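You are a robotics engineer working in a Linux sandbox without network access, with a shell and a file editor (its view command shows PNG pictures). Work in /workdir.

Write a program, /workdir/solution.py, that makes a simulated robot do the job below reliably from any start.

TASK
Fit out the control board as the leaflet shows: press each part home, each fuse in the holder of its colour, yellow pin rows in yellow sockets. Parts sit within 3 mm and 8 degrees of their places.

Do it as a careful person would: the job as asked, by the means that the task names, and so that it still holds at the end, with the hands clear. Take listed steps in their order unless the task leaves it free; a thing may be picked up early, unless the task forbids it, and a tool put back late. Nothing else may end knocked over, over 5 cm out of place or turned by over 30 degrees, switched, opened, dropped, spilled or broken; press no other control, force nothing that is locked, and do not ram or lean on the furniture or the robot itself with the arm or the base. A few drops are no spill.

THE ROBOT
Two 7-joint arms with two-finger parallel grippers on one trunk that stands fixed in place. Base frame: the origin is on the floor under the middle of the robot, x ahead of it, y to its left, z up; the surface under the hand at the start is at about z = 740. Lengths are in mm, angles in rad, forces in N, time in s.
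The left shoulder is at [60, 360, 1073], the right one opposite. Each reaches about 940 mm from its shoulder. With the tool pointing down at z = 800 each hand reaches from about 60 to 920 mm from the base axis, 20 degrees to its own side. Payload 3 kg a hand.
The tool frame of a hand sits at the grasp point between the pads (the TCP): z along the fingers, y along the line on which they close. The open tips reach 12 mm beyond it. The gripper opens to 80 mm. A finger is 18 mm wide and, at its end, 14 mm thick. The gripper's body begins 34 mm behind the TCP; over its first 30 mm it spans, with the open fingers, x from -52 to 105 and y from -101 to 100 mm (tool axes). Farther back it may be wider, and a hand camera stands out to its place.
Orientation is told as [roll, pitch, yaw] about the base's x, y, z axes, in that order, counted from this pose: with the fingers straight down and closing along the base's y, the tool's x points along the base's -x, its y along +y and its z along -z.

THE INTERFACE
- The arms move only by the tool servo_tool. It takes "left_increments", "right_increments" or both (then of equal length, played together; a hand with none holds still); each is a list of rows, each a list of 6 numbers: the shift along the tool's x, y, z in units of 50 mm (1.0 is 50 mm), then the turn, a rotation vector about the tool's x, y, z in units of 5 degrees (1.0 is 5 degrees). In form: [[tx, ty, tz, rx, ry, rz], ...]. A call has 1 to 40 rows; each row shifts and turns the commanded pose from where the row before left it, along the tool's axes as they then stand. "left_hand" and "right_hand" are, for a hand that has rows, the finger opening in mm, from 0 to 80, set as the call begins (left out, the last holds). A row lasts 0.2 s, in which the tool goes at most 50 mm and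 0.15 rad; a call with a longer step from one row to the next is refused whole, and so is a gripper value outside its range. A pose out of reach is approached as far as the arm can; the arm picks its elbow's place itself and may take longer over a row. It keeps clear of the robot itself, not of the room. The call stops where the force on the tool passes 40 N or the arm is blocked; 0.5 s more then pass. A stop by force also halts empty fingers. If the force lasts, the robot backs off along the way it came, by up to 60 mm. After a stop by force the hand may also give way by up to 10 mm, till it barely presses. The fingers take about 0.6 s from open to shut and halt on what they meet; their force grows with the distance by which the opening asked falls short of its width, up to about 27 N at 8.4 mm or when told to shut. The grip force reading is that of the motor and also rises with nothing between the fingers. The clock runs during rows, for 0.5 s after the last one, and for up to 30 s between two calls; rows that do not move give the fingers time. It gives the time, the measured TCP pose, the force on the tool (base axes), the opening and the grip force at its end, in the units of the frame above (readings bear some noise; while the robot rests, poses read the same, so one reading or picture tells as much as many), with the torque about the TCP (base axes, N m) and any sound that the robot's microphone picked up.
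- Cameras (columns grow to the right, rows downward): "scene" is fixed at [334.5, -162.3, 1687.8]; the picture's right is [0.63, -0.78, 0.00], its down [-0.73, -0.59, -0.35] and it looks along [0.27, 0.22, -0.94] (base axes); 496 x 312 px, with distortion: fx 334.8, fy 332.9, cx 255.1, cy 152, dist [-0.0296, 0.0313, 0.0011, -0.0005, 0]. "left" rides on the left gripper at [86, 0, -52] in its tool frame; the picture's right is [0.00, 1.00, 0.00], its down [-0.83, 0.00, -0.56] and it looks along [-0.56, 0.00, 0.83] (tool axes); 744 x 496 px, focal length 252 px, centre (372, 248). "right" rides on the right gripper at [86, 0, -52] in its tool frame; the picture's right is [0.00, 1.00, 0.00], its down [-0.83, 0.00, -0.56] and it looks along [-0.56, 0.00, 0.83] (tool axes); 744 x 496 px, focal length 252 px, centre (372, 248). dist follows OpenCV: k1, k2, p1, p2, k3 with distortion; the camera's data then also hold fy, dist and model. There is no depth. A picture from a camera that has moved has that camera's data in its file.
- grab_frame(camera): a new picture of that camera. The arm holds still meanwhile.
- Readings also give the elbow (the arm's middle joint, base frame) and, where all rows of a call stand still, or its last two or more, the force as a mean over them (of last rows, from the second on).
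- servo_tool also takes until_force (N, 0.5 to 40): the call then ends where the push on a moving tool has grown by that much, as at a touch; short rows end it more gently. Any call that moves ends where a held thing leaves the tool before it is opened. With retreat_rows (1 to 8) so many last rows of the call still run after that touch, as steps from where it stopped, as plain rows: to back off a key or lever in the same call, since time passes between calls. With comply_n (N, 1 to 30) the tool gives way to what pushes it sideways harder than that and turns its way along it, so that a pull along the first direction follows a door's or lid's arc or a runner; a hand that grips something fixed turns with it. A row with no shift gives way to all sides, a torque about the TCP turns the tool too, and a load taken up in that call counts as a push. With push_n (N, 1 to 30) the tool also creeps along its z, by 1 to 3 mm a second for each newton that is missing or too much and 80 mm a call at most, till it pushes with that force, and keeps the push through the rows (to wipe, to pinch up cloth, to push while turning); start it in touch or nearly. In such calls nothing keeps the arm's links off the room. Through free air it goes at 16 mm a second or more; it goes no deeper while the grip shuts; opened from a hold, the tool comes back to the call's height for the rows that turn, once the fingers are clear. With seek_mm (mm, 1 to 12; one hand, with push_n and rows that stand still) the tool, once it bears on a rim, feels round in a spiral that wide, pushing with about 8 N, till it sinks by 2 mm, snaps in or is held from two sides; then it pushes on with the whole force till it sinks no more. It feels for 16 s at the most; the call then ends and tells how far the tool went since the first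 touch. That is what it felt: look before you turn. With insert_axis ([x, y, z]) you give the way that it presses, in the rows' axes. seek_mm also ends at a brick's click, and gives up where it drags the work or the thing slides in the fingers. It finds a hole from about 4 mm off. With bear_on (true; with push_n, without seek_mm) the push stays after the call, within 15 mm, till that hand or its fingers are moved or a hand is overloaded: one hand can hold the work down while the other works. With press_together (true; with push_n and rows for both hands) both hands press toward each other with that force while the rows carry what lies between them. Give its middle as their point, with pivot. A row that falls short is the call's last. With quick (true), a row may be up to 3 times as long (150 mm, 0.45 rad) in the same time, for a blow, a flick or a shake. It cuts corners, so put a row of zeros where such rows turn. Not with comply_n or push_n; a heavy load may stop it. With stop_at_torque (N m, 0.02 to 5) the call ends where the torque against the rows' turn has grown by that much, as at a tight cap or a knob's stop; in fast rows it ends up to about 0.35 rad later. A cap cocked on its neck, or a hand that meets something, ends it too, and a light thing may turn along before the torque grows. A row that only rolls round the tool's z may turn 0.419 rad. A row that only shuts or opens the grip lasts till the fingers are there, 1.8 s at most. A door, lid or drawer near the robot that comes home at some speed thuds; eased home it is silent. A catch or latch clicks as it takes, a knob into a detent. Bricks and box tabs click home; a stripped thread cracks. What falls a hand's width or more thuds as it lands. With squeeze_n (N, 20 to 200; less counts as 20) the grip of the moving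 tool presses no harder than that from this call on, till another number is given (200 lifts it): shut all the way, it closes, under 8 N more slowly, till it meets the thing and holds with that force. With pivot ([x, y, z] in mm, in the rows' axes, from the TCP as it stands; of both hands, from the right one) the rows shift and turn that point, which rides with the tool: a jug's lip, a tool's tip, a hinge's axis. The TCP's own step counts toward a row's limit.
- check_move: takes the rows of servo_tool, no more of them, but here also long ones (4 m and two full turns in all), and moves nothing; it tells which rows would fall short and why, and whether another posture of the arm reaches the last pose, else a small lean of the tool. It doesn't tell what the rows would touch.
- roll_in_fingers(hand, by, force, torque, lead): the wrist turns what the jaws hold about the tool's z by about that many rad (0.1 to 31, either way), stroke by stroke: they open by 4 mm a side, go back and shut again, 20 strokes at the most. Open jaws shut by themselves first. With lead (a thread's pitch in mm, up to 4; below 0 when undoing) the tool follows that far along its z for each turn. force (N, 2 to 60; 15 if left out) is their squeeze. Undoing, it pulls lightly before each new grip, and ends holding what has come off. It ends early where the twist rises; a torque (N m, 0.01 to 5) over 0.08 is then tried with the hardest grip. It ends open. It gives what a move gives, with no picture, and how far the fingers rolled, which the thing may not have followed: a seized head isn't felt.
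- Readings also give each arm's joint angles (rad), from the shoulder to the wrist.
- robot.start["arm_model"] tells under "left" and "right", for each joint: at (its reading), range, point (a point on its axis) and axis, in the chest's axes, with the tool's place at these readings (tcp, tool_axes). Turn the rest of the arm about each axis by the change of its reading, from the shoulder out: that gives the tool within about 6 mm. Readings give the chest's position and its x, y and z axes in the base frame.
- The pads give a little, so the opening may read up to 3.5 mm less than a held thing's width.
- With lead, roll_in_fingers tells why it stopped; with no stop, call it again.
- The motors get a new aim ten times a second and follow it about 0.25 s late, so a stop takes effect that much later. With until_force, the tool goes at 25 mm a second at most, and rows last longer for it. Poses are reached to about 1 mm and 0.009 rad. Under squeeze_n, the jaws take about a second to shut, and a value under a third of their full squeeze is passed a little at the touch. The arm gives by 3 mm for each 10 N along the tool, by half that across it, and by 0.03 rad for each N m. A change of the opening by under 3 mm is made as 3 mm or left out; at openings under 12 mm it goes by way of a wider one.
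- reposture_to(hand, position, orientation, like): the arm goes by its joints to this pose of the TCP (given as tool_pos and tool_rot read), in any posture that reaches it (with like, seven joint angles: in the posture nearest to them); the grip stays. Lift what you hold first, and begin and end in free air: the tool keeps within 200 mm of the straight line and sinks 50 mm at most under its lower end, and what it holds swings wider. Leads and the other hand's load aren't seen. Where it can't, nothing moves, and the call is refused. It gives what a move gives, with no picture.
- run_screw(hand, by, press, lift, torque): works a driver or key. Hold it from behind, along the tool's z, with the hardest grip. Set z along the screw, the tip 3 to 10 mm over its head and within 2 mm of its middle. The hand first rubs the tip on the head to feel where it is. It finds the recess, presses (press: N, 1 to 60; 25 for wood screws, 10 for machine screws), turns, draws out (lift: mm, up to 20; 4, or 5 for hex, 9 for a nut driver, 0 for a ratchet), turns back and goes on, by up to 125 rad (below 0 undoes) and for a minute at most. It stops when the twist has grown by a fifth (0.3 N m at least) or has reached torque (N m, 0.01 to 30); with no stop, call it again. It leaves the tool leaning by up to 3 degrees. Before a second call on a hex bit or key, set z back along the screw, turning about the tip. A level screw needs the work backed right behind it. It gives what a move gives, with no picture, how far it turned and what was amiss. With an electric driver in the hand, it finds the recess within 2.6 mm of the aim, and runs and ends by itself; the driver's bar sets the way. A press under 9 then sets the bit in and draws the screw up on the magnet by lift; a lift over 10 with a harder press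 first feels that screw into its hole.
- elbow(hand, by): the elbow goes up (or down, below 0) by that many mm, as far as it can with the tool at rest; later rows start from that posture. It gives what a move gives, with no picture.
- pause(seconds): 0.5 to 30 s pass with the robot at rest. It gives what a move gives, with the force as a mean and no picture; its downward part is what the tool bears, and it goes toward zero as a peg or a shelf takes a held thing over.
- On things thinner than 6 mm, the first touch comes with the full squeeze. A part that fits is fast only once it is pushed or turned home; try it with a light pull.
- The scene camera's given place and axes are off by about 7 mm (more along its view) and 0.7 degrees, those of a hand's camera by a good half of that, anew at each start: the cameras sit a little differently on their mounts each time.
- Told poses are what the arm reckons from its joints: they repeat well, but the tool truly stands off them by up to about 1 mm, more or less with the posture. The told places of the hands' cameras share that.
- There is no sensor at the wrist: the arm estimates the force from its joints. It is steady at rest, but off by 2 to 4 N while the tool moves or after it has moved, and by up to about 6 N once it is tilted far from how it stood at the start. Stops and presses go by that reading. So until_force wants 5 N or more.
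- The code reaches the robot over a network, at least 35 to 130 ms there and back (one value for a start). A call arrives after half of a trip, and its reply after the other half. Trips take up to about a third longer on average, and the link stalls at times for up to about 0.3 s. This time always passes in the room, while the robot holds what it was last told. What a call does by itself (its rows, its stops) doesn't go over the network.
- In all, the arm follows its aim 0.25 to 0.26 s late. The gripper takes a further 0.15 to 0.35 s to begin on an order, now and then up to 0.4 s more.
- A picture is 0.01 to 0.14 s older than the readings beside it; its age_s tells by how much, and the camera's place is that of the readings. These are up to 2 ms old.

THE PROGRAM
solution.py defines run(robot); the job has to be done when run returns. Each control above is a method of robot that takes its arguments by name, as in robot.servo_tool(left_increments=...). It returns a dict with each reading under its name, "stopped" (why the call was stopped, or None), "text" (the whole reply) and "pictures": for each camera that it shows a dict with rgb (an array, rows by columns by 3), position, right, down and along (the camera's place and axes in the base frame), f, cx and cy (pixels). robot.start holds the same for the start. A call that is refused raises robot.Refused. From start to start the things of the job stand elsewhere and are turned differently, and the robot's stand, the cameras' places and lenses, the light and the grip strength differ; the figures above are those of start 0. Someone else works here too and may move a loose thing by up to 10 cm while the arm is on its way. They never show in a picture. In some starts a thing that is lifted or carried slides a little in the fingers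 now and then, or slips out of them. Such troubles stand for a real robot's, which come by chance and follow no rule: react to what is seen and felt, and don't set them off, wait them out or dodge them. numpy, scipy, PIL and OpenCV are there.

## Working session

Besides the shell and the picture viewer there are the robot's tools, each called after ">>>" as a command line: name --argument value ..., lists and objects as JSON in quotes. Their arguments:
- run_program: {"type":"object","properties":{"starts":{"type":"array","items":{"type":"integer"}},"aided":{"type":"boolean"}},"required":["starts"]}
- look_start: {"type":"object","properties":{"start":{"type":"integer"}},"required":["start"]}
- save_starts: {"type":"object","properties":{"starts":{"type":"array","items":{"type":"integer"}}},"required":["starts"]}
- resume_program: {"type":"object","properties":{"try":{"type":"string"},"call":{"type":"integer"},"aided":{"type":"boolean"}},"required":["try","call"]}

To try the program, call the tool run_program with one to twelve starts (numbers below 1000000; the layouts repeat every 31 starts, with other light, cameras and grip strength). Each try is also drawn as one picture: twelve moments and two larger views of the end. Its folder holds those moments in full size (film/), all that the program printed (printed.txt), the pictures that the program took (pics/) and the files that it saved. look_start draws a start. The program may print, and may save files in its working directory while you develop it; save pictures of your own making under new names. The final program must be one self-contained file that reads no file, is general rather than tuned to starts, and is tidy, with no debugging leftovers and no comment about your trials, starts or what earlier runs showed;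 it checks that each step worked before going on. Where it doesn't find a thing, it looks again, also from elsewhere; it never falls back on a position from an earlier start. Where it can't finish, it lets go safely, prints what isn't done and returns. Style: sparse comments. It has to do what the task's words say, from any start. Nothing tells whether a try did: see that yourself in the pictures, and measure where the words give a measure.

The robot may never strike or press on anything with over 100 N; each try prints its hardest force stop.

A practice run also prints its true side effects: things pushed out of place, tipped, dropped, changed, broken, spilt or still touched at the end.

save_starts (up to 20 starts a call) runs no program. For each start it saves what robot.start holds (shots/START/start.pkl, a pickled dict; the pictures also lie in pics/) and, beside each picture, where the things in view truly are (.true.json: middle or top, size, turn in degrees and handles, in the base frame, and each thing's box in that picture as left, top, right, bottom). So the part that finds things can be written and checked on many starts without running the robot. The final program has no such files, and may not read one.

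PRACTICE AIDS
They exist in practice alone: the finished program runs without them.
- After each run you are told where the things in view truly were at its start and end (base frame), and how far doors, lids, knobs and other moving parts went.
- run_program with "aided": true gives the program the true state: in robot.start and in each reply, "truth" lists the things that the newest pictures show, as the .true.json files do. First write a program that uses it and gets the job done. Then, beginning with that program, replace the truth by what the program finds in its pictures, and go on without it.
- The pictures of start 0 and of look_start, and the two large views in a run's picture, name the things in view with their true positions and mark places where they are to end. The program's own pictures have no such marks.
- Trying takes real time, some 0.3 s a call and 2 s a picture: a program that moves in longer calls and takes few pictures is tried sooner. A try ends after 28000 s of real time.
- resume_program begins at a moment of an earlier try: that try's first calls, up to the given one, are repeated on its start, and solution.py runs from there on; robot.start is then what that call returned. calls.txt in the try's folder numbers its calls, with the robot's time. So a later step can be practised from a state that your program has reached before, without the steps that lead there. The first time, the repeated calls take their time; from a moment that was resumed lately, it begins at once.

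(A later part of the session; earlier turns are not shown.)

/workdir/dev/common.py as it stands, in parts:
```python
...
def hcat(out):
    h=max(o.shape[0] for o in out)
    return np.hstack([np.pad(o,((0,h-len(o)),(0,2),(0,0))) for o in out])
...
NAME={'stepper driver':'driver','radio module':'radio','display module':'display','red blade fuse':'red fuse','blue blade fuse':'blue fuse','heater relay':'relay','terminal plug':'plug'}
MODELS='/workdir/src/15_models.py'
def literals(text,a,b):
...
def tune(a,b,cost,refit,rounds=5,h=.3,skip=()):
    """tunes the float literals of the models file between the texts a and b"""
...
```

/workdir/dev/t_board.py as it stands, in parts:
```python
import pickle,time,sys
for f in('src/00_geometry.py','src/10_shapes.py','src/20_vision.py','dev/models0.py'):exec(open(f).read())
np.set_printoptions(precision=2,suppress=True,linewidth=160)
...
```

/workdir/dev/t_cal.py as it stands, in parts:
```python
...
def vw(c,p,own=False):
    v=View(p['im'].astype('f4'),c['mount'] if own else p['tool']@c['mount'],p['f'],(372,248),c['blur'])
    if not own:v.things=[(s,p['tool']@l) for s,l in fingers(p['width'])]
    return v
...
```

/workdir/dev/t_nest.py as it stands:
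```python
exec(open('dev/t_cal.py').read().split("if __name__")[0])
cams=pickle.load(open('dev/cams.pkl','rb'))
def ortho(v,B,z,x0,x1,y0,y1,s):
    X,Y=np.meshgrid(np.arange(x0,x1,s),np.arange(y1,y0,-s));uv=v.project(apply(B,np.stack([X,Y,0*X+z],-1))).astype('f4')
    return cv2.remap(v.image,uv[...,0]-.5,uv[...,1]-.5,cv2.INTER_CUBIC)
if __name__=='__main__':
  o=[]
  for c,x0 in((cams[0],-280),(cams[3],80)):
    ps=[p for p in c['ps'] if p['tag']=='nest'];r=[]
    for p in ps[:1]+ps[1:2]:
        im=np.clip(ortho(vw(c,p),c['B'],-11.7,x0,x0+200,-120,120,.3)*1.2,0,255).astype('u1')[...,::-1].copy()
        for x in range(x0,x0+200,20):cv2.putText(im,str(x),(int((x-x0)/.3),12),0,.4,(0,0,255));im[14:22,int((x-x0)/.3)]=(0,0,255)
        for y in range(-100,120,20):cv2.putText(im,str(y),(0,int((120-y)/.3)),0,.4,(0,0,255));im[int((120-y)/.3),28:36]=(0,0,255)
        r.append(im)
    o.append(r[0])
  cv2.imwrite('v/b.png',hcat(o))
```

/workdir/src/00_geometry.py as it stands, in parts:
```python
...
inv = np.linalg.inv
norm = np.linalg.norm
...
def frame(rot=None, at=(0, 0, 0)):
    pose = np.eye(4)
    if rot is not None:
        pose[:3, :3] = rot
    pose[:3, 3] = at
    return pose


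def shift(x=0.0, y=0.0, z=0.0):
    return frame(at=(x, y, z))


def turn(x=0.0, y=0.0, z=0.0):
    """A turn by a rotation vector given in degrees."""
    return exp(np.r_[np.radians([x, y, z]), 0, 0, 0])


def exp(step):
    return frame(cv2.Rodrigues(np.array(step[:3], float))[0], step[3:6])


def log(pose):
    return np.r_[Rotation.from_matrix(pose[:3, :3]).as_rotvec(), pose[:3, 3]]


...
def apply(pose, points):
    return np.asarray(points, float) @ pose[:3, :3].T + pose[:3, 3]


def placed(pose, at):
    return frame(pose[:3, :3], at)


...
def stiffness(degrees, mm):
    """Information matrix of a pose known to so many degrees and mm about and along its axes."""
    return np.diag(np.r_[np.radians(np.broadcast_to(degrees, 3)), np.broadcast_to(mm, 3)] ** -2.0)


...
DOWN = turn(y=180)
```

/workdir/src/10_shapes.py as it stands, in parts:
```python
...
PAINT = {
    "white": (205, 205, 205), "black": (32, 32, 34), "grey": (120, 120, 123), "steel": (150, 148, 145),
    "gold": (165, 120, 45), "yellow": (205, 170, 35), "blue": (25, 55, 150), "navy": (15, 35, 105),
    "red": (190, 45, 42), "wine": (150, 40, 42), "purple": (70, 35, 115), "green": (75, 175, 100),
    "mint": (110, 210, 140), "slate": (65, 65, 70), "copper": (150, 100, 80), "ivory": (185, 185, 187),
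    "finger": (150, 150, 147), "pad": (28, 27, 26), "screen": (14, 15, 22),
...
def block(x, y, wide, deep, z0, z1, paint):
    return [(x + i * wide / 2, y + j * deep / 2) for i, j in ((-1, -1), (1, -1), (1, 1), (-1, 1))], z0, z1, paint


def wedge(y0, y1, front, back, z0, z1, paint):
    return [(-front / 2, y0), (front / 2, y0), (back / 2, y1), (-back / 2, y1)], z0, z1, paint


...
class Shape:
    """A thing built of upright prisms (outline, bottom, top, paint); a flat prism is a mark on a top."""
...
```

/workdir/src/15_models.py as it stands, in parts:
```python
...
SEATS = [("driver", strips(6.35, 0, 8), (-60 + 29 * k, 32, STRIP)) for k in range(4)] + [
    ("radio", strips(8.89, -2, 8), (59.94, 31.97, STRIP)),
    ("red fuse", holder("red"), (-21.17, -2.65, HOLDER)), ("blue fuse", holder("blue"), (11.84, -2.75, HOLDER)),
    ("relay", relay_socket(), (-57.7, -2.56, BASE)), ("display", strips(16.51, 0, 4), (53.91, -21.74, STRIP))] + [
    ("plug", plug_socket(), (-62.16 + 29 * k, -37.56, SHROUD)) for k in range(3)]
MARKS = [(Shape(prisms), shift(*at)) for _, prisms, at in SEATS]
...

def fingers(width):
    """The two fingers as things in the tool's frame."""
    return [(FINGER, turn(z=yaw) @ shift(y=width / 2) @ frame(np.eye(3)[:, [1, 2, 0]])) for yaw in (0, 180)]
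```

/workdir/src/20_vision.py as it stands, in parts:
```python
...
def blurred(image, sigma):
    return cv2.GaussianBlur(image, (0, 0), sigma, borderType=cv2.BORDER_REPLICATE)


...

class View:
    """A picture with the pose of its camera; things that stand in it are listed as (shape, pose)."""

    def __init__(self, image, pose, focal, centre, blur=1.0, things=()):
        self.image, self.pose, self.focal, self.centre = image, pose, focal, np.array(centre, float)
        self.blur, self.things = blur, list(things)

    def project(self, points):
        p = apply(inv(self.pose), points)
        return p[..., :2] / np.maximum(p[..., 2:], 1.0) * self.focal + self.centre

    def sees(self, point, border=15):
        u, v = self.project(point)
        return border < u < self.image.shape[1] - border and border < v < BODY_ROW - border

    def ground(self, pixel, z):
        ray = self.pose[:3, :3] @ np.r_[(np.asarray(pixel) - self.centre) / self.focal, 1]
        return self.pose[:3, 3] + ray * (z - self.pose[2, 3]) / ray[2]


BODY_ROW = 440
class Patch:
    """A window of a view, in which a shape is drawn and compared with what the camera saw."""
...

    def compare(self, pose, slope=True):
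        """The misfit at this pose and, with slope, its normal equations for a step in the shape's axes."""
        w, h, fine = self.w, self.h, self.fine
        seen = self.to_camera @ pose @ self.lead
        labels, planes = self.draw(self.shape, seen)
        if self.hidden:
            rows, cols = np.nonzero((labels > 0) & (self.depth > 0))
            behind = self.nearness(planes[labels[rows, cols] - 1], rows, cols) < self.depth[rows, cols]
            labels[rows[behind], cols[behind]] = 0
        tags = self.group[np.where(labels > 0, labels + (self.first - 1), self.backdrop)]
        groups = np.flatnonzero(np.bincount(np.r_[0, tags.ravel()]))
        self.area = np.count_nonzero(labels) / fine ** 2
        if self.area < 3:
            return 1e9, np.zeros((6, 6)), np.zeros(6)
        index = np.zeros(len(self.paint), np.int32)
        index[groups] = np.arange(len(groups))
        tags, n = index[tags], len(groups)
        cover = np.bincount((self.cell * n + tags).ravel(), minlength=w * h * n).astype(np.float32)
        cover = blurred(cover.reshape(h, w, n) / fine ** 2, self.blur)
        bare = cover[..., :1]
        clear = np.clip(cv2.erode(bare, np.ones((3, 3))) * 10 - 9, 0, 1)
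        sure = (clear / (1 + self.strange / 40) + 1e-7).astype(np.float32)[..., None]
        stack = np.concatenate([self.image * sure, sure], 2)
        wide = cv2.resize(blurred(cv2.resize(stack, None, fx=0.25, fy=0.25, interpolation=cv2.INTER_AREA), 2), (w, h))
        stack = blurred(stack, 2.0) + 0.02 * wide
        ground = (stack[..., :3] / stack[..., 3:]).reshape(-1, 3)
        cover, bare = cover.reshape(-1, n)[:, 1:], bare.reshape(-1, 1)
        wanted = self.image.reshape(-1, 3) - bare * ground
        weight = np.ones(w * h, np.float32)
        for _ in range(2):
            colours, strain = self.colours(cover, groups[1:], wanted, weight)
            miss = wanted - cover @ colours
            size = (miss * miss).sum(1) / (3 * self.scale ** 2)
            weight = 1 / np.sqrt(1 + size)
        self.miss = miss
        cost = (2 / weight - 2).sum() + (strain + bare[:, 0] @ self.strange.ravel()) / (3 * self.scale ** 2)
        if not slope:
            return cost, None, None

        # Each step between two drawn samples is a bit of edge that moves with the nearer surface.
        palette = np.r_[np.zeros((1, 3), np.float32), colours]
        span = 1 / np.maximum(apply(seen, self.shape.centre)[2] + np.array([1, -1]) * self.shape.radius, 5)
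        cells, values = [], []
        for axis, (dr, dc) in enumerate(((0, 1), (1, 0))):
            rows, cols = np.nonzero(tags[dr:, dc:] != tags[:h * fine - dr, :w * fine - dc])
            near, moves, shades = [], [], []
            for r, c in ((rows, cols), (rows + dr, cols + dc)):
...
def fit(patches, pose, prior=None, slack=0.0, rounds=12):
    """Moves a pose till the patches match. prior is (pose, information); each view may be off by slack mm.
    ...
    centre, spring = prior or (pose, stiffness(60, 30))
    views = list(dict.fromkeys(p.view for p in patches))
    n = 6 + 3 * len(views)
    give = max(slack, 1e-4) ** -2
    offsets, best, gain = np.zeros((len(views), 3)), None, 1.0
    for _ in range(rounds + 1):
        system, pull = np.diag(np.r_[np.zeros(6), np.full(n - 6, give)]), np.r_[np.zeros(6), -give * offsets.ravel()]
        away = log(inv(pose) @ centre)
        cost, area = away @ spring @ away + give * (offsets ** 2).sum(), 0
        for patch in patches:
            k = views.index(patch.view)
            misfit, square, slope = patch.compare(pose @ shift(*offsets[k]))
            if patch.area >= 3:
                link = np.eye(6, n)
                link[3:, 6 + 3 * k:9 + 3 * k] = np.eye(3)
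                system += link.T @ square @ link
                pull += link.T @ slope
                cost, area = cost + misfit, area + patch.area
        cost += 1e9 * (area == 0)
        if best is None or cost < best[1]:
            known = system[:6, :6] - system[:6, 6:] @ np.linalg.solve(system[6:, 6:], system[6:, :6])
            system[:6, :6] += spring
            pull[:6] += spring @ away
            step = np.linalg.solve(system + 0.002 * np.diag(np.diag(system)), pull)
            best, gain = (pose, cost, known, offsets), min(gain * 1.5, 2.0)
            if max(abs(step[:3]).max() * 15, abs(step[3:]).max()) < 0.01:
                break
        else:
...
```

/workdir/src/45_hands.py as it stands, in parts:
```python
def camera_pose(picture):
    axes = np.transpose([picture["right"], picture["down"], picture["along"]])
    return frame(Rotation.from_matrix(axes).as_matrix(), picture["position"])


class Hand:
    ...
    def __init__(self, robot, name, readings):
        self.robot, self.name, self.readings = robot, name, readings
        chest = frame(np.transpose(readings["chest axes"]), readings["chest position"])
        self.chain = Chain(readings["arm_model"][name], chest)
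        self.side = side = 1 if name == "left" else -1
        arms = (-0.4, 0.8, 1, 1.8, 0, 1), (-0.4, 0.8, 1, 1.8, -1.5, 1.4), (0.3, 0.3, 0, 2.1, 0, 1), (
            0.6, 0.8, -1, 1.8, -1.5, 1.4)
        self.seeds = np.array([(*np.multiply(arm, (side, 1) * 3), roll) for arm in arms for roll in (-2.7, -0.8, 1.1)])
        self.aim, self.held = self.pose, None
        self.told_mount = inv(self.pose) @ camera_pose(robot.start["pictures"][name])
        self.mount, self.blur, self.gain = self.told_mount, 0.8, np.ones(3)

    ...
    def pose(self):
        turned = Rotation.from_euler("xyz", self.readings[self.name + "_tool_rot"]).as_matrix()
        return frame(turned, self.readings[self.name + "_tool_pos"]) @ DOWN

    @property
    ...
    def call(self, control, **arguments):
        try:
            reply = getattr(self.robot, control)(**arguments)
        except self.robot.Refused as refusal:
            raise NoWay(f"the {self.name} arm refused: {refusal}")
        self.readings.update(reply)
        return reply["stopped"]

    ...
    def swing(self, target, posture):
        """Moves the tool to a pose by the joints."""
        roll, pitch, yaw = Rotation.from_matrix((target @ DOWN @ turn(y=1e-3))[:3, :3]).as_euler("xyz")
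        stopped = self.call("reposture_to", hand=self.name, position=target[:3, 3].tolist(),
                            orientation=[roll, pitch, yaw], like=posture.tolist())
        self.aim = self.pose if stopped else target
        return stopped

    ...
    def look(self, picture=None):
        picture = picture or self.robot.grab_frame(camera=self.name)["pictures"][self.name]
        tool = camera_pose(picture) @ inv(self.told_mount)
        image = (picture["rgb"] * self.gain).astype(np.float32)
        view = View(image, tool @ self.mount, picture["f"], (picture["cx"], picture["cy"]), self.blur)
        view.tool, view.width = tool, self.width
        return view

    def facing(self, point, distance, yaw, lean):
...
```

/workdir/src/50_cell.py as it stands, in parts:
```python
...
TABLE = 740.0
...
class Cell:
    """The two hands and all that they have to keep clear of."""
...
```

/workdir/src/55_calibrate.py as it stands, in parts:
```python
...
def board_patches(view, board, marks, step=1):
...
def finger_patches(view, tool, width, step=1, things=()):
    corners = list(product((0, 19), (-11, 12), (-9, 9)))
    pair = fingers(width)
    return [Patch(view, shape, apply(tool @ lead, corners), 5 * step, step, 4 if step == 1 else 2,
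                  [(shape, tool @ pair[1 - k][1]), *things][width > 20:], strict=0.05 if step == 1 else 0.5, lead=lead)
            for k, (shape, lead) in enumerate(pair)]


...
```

View /workdir/v/b.png

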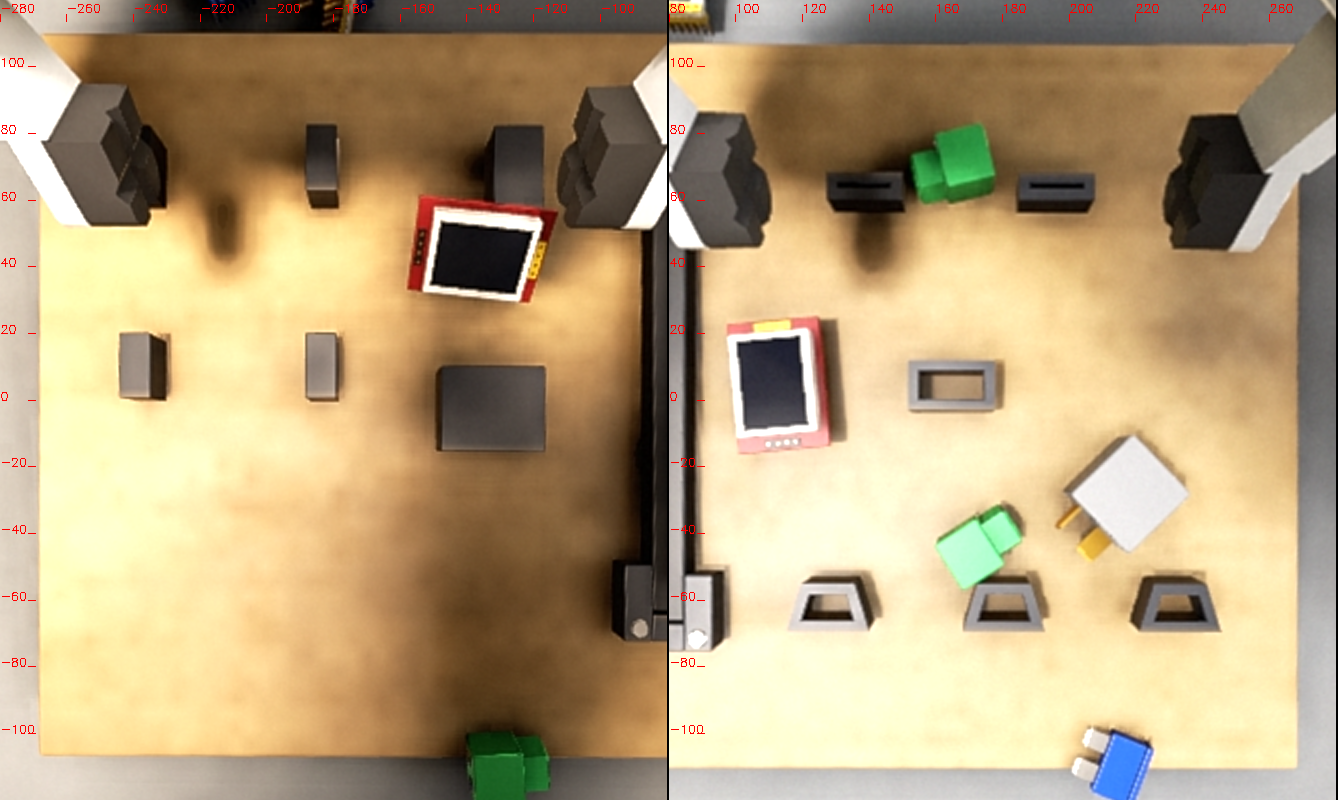

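```bash
cd /workdir && python - <<'E'
p='src/15_models.py';s=open(p).read()
s=s.replace('''

def fingers(width):''','''
KIT_TOP, TABLE_TOP = -11.7, -25.7
NESTS = [([block(0, 0, 9.0, 19.0, 0, 9.0, "slate")], (x, y)) for x in (-235.0, -183.0) for y in (9.0, 67.0)]
NESTS += [([block(0, 0, 14.0, 22.0, 0, 9.0, "slate")], (-124.0, 68.0)), ([block(0, 0, 29.0, 24.0, 0, 9.0, "slate")], (-130.0, -2.0))]
NESTS += [([block(0, 0, 22.0, 7.0, 0, 8.0, "slate")], (x, 60.0)) for x in (140.0, 196.0)]
NESTS += [([block(0, side * 5.5, 25.0, 3.0, 0, 11, "slate") for side in (-1, 1)]
           + [block(side * 11.0, 0, 3.0, 8, 0, 11, "slate") for side in (-1, 1)], (165.0, 4.0))]
NESTS += [([wedge(-7.0, 7.0, 23.0, 16.0, 0, 9.0, "slate")], (x, -60.0)) for x in (130.0, 181.0, 231.0)]
NESTS = [(Shape(prisms), shift(*at, KIT_TOP)) for prisms, at in NESTS]


def fingers(width):''')
open(p,'w').write(s)
E
cat > dev/t_nest2.py <<'E'
exec(open('dev/t_nest.py').read().split("if __name__")[0])
V=[(vw(c,p),c['B']) for c in cams for p in [p for p in c['ps'] if p['tag']=='nest'][:5]]
def refit():globals()['M0']=NESTS;globals()['C0']={}
def cost():
    t=0
    for k,(s,l) in enumerate(NESTS):
        same=np.allclose(s.verts,M0[k][0].verts) and np.allclose(l,M0[k][1])
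        if same and k in C0:t+=C0[k];continue
        c=0
        for v,B in V:
            pts=apply(B@M0[k][1],M0[k][0].verts)
            if v.sees(pts.mean(0)) and norm(v.pose[:3,3]-pts.mean(0))<190:
                q=Patch(v,s,pts,7,1,3,lead=l)
                if not q.empty:c+=q.compare(B,False)[0]%1e9
        if same:C0[k]=c
        t+=c
    return t
tune('NESTS = [([block','def fingers(',cost,refit,7,.5)
o=[]
for c,k in((cams[2],2),(cams[5],2)):
    p=[p for p in c['ps'] if p['tag']=='nest'][k];v=vw(c,p);im=cv2.resize(p['im'][...,::-1],None,fx=2,fy=2,interpolation=cv2.INTER_CUBIC)
    for s,l in NESTS+[(Shape([block(0,0,176,126,-11.7,.4,'grey')]+[block(a*88,b*61,18,24,-11.7,3,'grey') for a in(-1,1) for b in(-1,1)]),np.eye(4)),(Shape([block(0,0,540,220,-25.7,-11.7,'grey')]),np.eye(4))]:
        uv=v.project(apply(c['B']@l,s.verts))*2-.5
        for f in s.faces:cv2.polylines(im,[(uv[f]*8).astype('i4')],True,(0,0,255),1,cv2.LINE_AA,3)
    o.append(im[160:860,300:1200] if c is cams[2] else im[160:860,400:1300])
cv2.imwrite('v/a.png',hcat(o))
E
export OMP_NUM_THREADS=1; time python -u dev/t_nest2.py
```

```text
Traceback (most recent call last):
  File "/workdir/dev/t_nest2.py", line 1, in <module>
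    exec(open('dev/t_nest.py').read().split("if __name__")[0])
    ~~~~^^^^^^^^^^^^^^^^^^^^^^^^^^^^^^^^^^^^^^^^^^^^^^^^^^^^^^
  File "<string>", line 1
    exec(open('dev/t_cal.py').read().split("
                                           ^
SyntaxError: unterminated string literal (detected at line 1)

real	0m0.029s
user	0m0.029s
sys	0m0.000s
```

View /workdir/v/a.png

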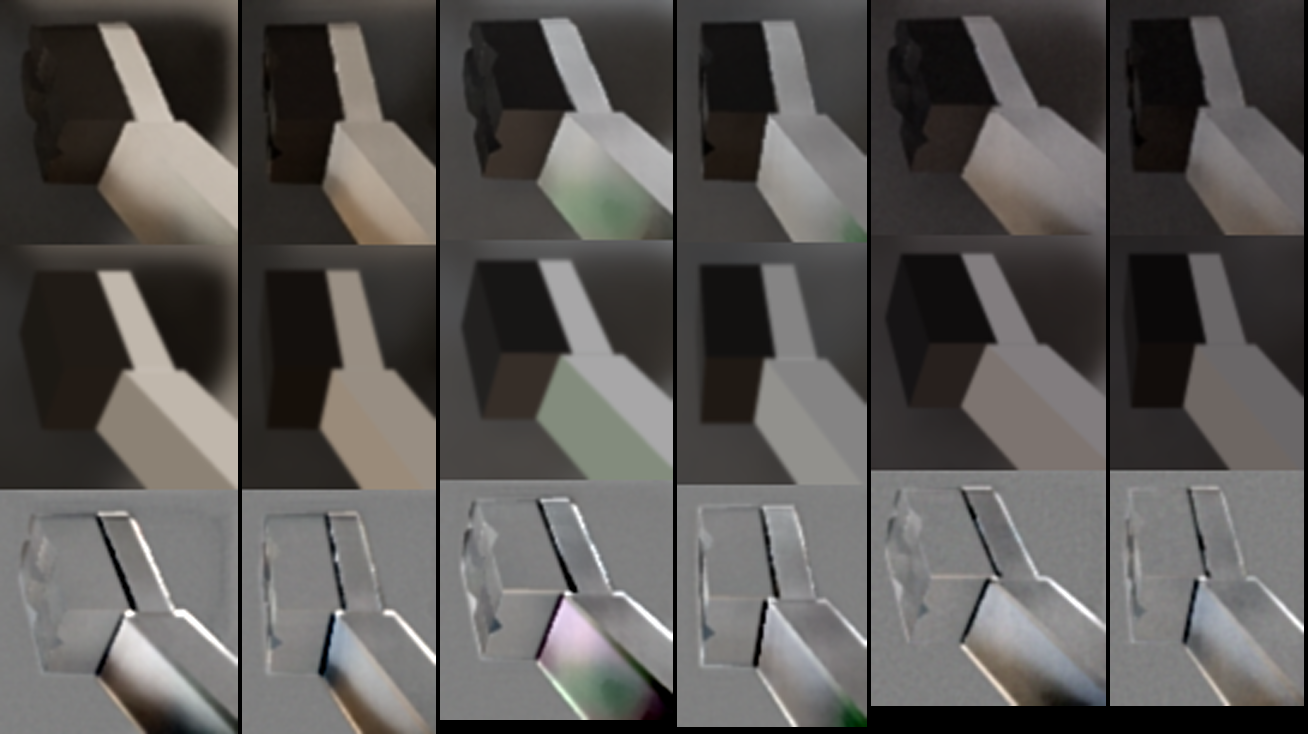

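```bash
cd /workdir && sed -i '1s/.*/exec(open("dev\/t_cal.py").read().split("if __name__")[0]);cams=pickle.load(open("dev\/cams.pkl","rb"))/' dev/t_nest2.py && export OMP_NUM_THREADS=1; time python -u dev/t_nest2.py
```

```text
295960 259882 235279 222525 214023 208002 203707 201652 [(9.0, 8.69), (19.0, 18.1), (9.0, 10.45), (183.0, 183.14), (9.0, 8.14), (67.0, 65.94), (14.0, 11.06), (22.0, 19.62), (9.0, 6.96), (124.0, 125.87), (68.0, 68.55), (29.0, 26.48), (24.0, 21.06), (9.0, 6.34), (130.0, 132.47), (2.0, 2.27), (22.0, 21.13), (7.0, 7.36), (60.0, 60.49), (140.0, 140.12), (196.0, 194.71), (5.5, 5.65), (25.0, 23.19), (3.0, 2.26), (11.0, 10.52), (3.0, 2.48), (165.0, 164.84), (4.0, 3.47), (7.0, 6.06), (7.0, 7.28), (23.0, 22.72), (16.0, 14.12), (9.0, 6.81), (60.0, 59.25), (130.0, 130.1), (181.0, 179.56), (231.0, 229.67)]
real	0m15.607s
user	0m26.251s
sys	0m0.511s
```

View /workdir/v/a.png

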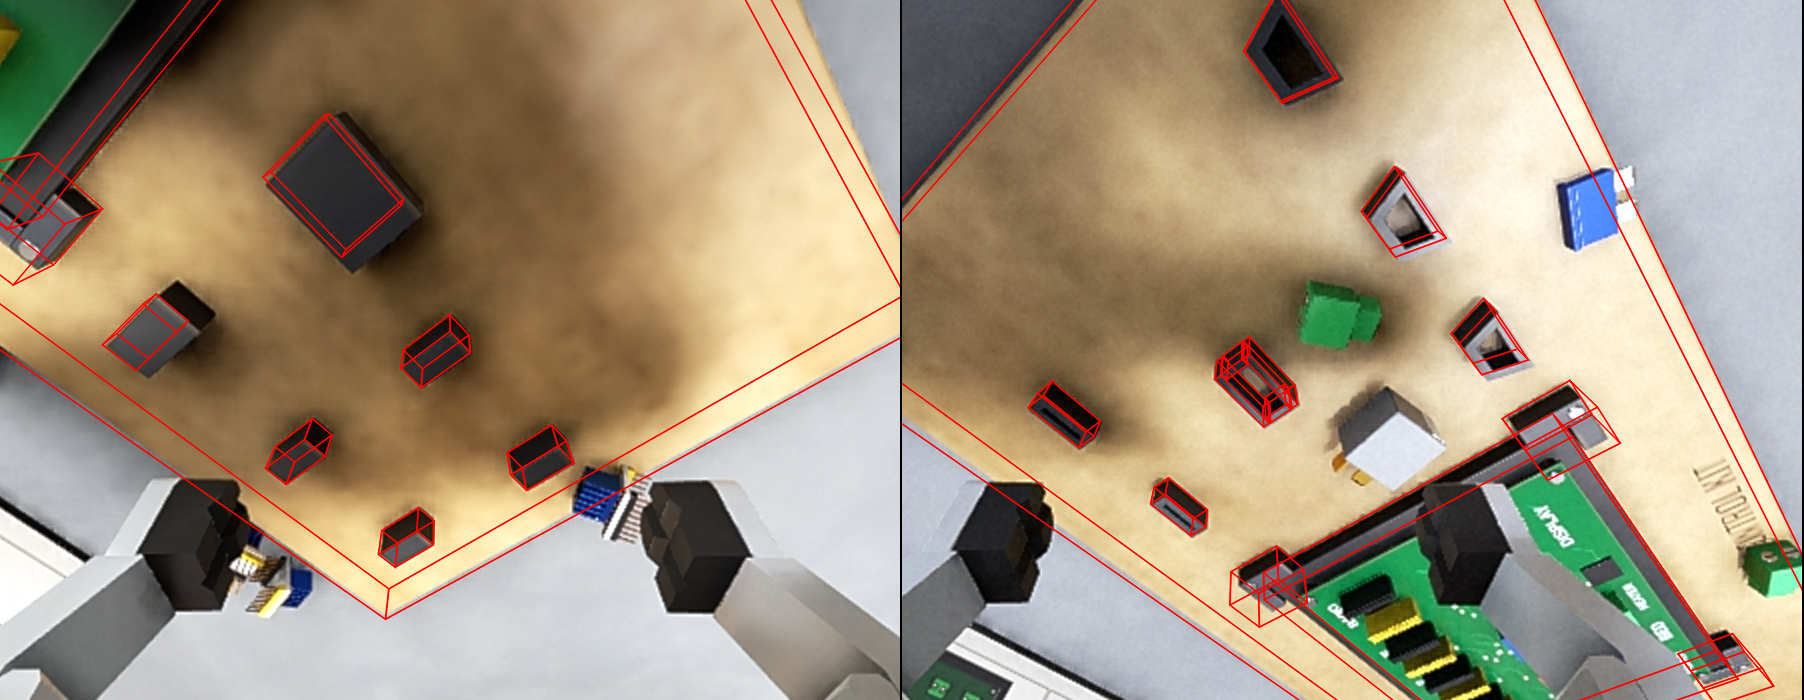

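```bash
cd /workdir && python - <<'E'
p='src/15_models.py';s=open(p).read()
a=s.index('NESTS = [([block');b=s.index('def fingers(')
s=s[:a]+'''NESTS = [([block(0, 0, 8.7, 18.2, 0, 10.4, "slate")], (x, y)) for x in (-235.0, -183.1) for y in (8.1, 66.0)]
NESTS += [([block(0, 0, 13.6, 23.4, 0, 10.4, "slate")], (-127.3, 66.0)),
          ([block(0, 0, 28.8, 23.4, 0, 10.4, "slate")], (-134.6, -2.3))]
NESTS += [([block(0, 0, 21.2, 7.4, 0, 8.0, "slate")], (x, 60.5)) for x in (140.1, 194.7)]
NESTS += [([block(0, side * 5.65, 23.6, 2.3, 0, 10.5, "slate") for side in (-1, 1)]
           + [block(side * 10.65, 0, 2.3, 9, 0, 10.5, "slate") for side in (-1, 1)], (164.8, 3.5))]
NESTS += [([wedge(-7.0, 7.0, 23.0, 15.0, 0, 9.0, "slate")], (x, -60.0)) for x in (130.1, 179.8, 229.7)]
NESTS = [(Shape(prisms), shift(*at, KIT_TOP)) for prisms, at in NESTS]
TRAY = Shape([block(0, 0, 176, 126, KIT_TOP, -2, "black")] + [
    block(x * 88, y * 61, 16, 22, KIT_TOP, 0, "slate") for x in (-1, 1) for y in (-1, 1)])


'''+s[b:]
open(p,'w').write(s)

p='dev/t_nest2.py';s=open(p).read()
s=s.replace("'def fingers(',cost,refit,7,.5","'TRAY = ',cost,refit,2,.4")
open(p,'w').write(s)

p='src/20_vision.py';s=open(p).read()
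s=s.replace('''    def ground(self, pixel, z):''','''    def sample(self, points, image=None):
        """What the picture, or a map of the same size, shows at a grid of points; NaN where it shows nothing."""
        uv = self.project(points).astype(np.float32) - 0.5
        image = (self.image if image is None else image)[:BODY_ROW]
        return cv2.remap(image, uv[..., 0], uv[..., 1], cv2.INTER_LINEAR, borderValue=(np.nan,) * 3)

    def covered(self, things, border):
        mask = np.zeros(self.image.shape[:2], np.uint8)
        for shape, pose in things:
            points = apply(pose, shape.verts)
            if apply(inv(self.pose), points)[:, 2].min() > 5:
                for k in np.unique(shape.owner):
                    corners = np.concatenate([shape.faces[f] for f in np.flatnonzero(shape.owner == k)])
                    cv2.fillConvexPoly(mask, cv2.convexHull(self.project(points[corners]).astype(np.int32)), 1)
        return cv2.dilate(mask, np.ones((2 * border + 1,) * 2)) > 0

    def ground(self, pixel, z):''')
s=s.replace('''class View:''','''def lattice(pose, xs, ys):
    x, y = np.meshgrid(xs, ys)
    return apply(pose, np.stack([x, y, 0 * x], -1))


class View:''')
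open(p,'w').write(s)

p='src/45_hands.py';s=open(p).read()
s=s.replace('''        self.aim, self.held = self.pose, None
''','''        self.base, self.tip = np.eye(4), np.eye(4)
        self.aim, self.held = self.pose, None
''')
s=s.replace('''        return frame(turned, self.readings[self.name + "_tool_pos"]) @ DOWN
''','''        return self.base @ frame(turned, self.readings[self.name + "_tool_pos"]) @ DOWN @ self.tip
''')
s=s.replace('''        roll, pitch, yaw = Rotation.from_matrix((target @ DOWN @ turn(y=1e-3))[:3, :3]).as_euler("xyz")
        stopped = self.call("reposture_to", hand=self.name, position=target[:3, 3].tolist(),''','''        told = inv(self.base) @ target @ inv(self.tip)
        roll, pitch, yaw = Rotation.from_matrix((told @ DOWN @ turn(y=1e-3))[:3, :3]).as_euler("xyz")
        stopped = self.call("reposture_to", hand=self.name, position=told[:3, 3].tolist(),''')
s=s.replace('''        tool = camera_pose(picture) @ inv(self.told_mount)
''','''        tool = self.base @ camera_pose(picture) @ inv(self.told_mount) @ self.tip
''')
s=s.replace('''        view.tool, view.width = tool, self.width
''','''        view.tool, view.width = tool, self.width
        view.things = [(shape, tool @ lead) for shape, lead in fingers(self.width)]
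''')
open(p,'w').write(s)

p='src/55_calibrate.py';s=open(p).read()
s+='''

def chroma(image):
    red, green, blue = np.moveaxis(image / (image.sum(-1, keepdims=True) + 40), -1, 0)
    return np.dstack([red - green, (red + green) / 2 - blue]).astype(np.float32)


def find_board(views, around, reach, cell):
    """Matches a coloured plan of the board, at any turn, with views laid flat; gives a pose and its score."""
    plan = np.full((126, 176, 3), 40, np.float32)
    plan[8:118, 8:168] = (35, 115, 60)
    for _, prisms, at in SEATS:
        for outline, low, high, paint in prisms:
            if high > low:
                cv2.fillConvexPoly(plan, np.round(np.add(outline, at[:2]) + (87.5, 62.5)).astype(np.int32), PAINT[paint])
    plan = blurred(chroma(cv2.resize(plan, (176 // cell, 126 // cell), interpolation=cv2.INTER_AREA)), 1)
    steps, best = np.arange(-reach - 90, reach + 90, cell), (-1, None)
    maps = [chroma(blurred(view.image, 1)) for view in views]
    for yaw in range(0, 360, 4):
        plane = shift(*around[:2], TABLE - TABLE_TOP + 3) @ turn(z=yaw)
        score = 0
        for view, colours in zip(views, maps):
            flat = np.nan_to_num(view.sample(lattice(plane, steps, steps), colours))
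            flat[::2, ::2] += 0.02
            score = score + cv2.dilate(cv2.matchTemplate(flat, plan, cv2.TM_CCOEFF_NORMED), np.ones((len(views),) * 2))
        _, top, _, (u, v) = cv2.minMaxLoc(score / len(views))
        if top > best[0]:
            best = top, plane @ shift(steps[u] + 88 - cell / 2, steps[v] + 63 - cell / 2, -3)
    return best[::-1]


def fit_board(view, board, marks=MARKS, steps=(3, 2, 1), doubt=(2, 6)):
    """The board's pose as one view shows it, what is known of it, and how well the marks show (0 to 1)."""
    prior = board, stiffness(*doubt)
    for step in steps:
        patches = board_patches(view, board, marks, step)
        if len(patches) < 4:
            return board, np.zeros((6, 6)), 0.0
        board, _, information = fit(patches, board, prior)
    return board, information, float(np.median([patch.gain(board) for patch in patches]))


def sight_fingers(hand, views, starts):
    """Where the fingers stand in the tool's frame, by views that show them at some openings."""
    def patches(tool, step):
        return [patch for view in views for patch in finger_patches(view, tool, view.width, step)]

    for view in views:
        view.pose, view.blur = hand.mount, hand.blur
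    prior = np.eye(4), stiffness(0.001, 6)
    tried = [fit(patches(start, 3), start, prior, rounds=5)[0] for start in starts]
    tool = max(tried, key=lambda tool: sum(patch.gain(tool) for patch in patches(tool, 2)))
    for step in (2, 1):
        tool = fit(patches(tool, step), tool, prior)[0]
    return placed(np.eye(4), tool[:3, 3])


def hand_eye(hand, sightings, board):
    """The camera's mount and the level board that agree with sightings: tool pose, board in the camera, weights."""
    def misfit(x):
        mount, pose = exp(x[:6]) @ hand.mount, board @ exp(x[6:])
        errors = [weights @ log(inv(tool @ mount @ seen) @ pose) for tool, seen, weights in sightings]
        return np.r_[np.ravel(errors), x[:3] / 0.008, x[3:6] / 1.5, pose[2, :2] / 0.0007]

    x = least_squares(misfit, np.zeros(12), loss="soft_l1").x
    return exp(x[:6]) @ hand.mount, board @ exp(x[6:])
'''
open(p,'w').write(s)

p='src/20_vision.py';s=open(p).read()
s=s.replace('''    def compare(self, pose, slope=True):
        """The misfit at this pose and, with slope, its normal equations for a step in the shape's axes."""
        w, h, fine = self.w, self.h, self.fine
        seen = self.to_camera @ pose @ self.lead
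''','''    def gain(self, pose):
        """The share of the misfit that the shape at this pose takes away."""
        return 1 - self.compare(pose, False)[0] / self.compare(None, False)[0]

    def compare(self, pose, slope=True):
        """The misfit at this pose and, with slope, its normal equations for a step in the shape's axes."""
        w, h, fine = self.w, self.h, self.fine
        seen = shift(z=-1000) if pose is None else self.to_camera @ pose @ self.lead
''')
s=s.replace('''        if self.area < 3:
            return 1e9, np.zeros((6, 6)), np.zeros(6)
''','''        slope = slope and self.area >= 3
''')
s=s.replace('''        cover = blurred(cover.reshape(h, w, n) / fine ** 2, self.blur)
''','''        cover = blurred(cover.reshape(h, w, n) / fine ** 2, self.blur).reshape(h, w, n)
''')
s=s.replace('''        if not slope:
            return cost, None, None
''','''        if not slope:
            return cost, np.zeros((6, 6)), np.zeros(6)
''')
s=s.replace('''            if patch.area >= 3:
                link = np.eye(6, n)
                link[3:, 6 + 3 * k:9 + 3 * k] = np.eye(3)
                system += link.T @ square @ link
                pull += link.T @ slope
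                cost, area = cost + misfit, area + patch.area
        cost += 1e9 * (area == 0)
''','''            link = np.eye(6, n)
            link[3:, 6 + 3 * k:9 + 3 * k] = np.eye(3)
            system += link.T @ square @ link
            pull += link.T @ slope
            cost += misfit
''').replace("cost, area = away @ spring @ away + give * (offsets ** 2).sum(), 0","cost = away @ spring @ away + give * (offsets ** 2).sum()")
open(p,'w').write(s)
E
cat > dev/t_find.py <<'E'
exec(open('dev/common.py').read())
import json
def one(s):
    st=pickle.load(open(f'shots/{s}/start.pkl','rb'))
    class R:start=st
    cell=Cell(R);t0=time.time();vs=[h.look(st['pictures'][h.name]) for h in cell.hands]
    B,sc=find_board(vs,(640,0),260,3)
    t=[t for c in('scene','left','right') for t in json.load(open(f'shots/{s}/pics/000_{c}.true.json'))['things'] if t['name']=='control board'][0]
    return s,(B[:2,3]-t['centre'][:2]).round().tolist(),round(np.degrees(np.arctan2(B[1,0],B[0,0]))),round(sc,2)
with Pool(2) as p:print(p.map(one,range(21)))
cams=pickle.load(open('dev/cams.pkl','rb'))
for c in cams:
    class h:mount=c['told'];blur=.8
    def vw(p):
        v=View(p['im'].astype('f4'),p['tool']@h.mount,p['f'],(372,248));v.width=p['width'];v.things=[(s,p['tool']@l) for s,l in fingers(p['width'])];return v
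    t0=time.time();X=sight_fingers(h,[vw(c['ps'][k]) for k in(0,2)],[shift(0.5*a,b,.87*a) for a,b in product((-5,0,5),(-4,0,4))]);t1=time.time()
    h.mount=inv(X)@h.mount;v=vw(c['ps'][5]);B,sc=find_board([v],c['B'][:3,3]+10,40,2);B2,H,g=fit_board(v,B)
    print(c['name'],(h.mount[:3,3]-c['mount'][:3,3]),round(t1-t0,1),B[:3,3]-c['B'][:3,3],round(sc,2),B2[:3,3]-c['B'][:3,3],round(g,2),round(fit_board(v,B@shift(14,0),steps=(1,))[2],2),round(time.time()-t1,1))
E
export OMP_NUM_THREADS=1; python -u dev/t_nest2.py; time python -u dev/t_find.py
```

```text
261696 238285 222991 [(18.2, 18.08), (10.4, 10.51), (66.0, 65.91), (13.6, 12.96), (23.4, 22.7), (10.4, 9.56), (127.3, 127.84), (66.0, 66.5), (28.8, 28.07), (23.4, 22.7), (10.4, 9.71), (134.6, 134.87), (2.3, 2.86), (5.65, 5.74), (23.6, 23.27), (2.3, 2.18), (10.5, 10.35), (10.5, 9.66), (164.8, 164.72), (3.5, 3.63), (7.0, 6.3), (7.0, 7.53), (23.0, 22.47), (15.0, 15.13), (9.0, 8.16), (60.0, 59.3), (130.1, 130.19), (179.8, 179.63), (229.7, 229.52)]
[(0, [9.0, -3.0], -92, 0.7), (1, [1.0, -2.0], -92, 0.59), (2, [-1.0, -1.0], -88, 0.68), (3, [-2.0, 5.0], -92, 0.74), (4, [5.0, -5.0], -92, 0.69), (5, [-0.0, -2.0], -92, 0.72), (6, [2.0, -1.0], -92, 0.55), (7, [-2.0, 2.0], -88, 0.53), (8, [8.0, -2.0], -88, 0.72), (9, [0.0, -1.0], -92, 0.74), (10, [4.0, -15.0], -88, 0.43), (11, [0.0, -10.0], -88, 0.65), (12, [3.0, -2.0], -88, 0.77), (13, [3.0, -4.0], -92, 0.62), (14, [1.0, -4.0], -92, 0.72), (15, [3.0, -8.0], -92, 0.64), (16, [3.0, -2.0], -92, 0.61), (17, [5.0, -5.0], -92, 0.67), (18, [-1.0, -0.0], -92, 0.61), (19, [2.0, -0.0], -92, 0.77), (20, [-2.0, 4.0], -92, 0.68)]
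0left [ 0.03 -1.41  0.27] 0.5 [ 0.39 -1.34 -0.4 ] 0.75 [ 0.1  -0.76 -0.58] 0.27 -0.28 1.0
0right [ 0.36  1.79 -0.54] 0.4 [-0.31  1.35  0.02] 0.72 [-0.13  0.46  0.42] 0.22 -0.76 1.0
5left [-0.63 -1.55  0.16] 0.5 [ 1.62 -0.71 -0.18] 0.71 [ 1.02 -0.47 -0.79] 0.32 -0.39 0.9
5right [ 1.37  0.84 -0.26] 0.5 [-0.31  1.35  0.01] 0.71 [-0.51  0.43  0.7 ] 0.3 -0.56 0.9
13left [-0.46 -0.52  0.19] 0.4 [ 1.69  1.28 -0.19] 0.75 [ 1.47  0.22 -0.45] 0.33 -0.38 0.9
13right [ 0.72 -0.8   0.72] 0.4 [ 0.39 -1.34 -0.05] 0.7 [-0.04 -0.45 -0.95] 0.23 -0.4 0.8
real	0m21.624s
user	0m31.050s
sys	0m0.256s
```

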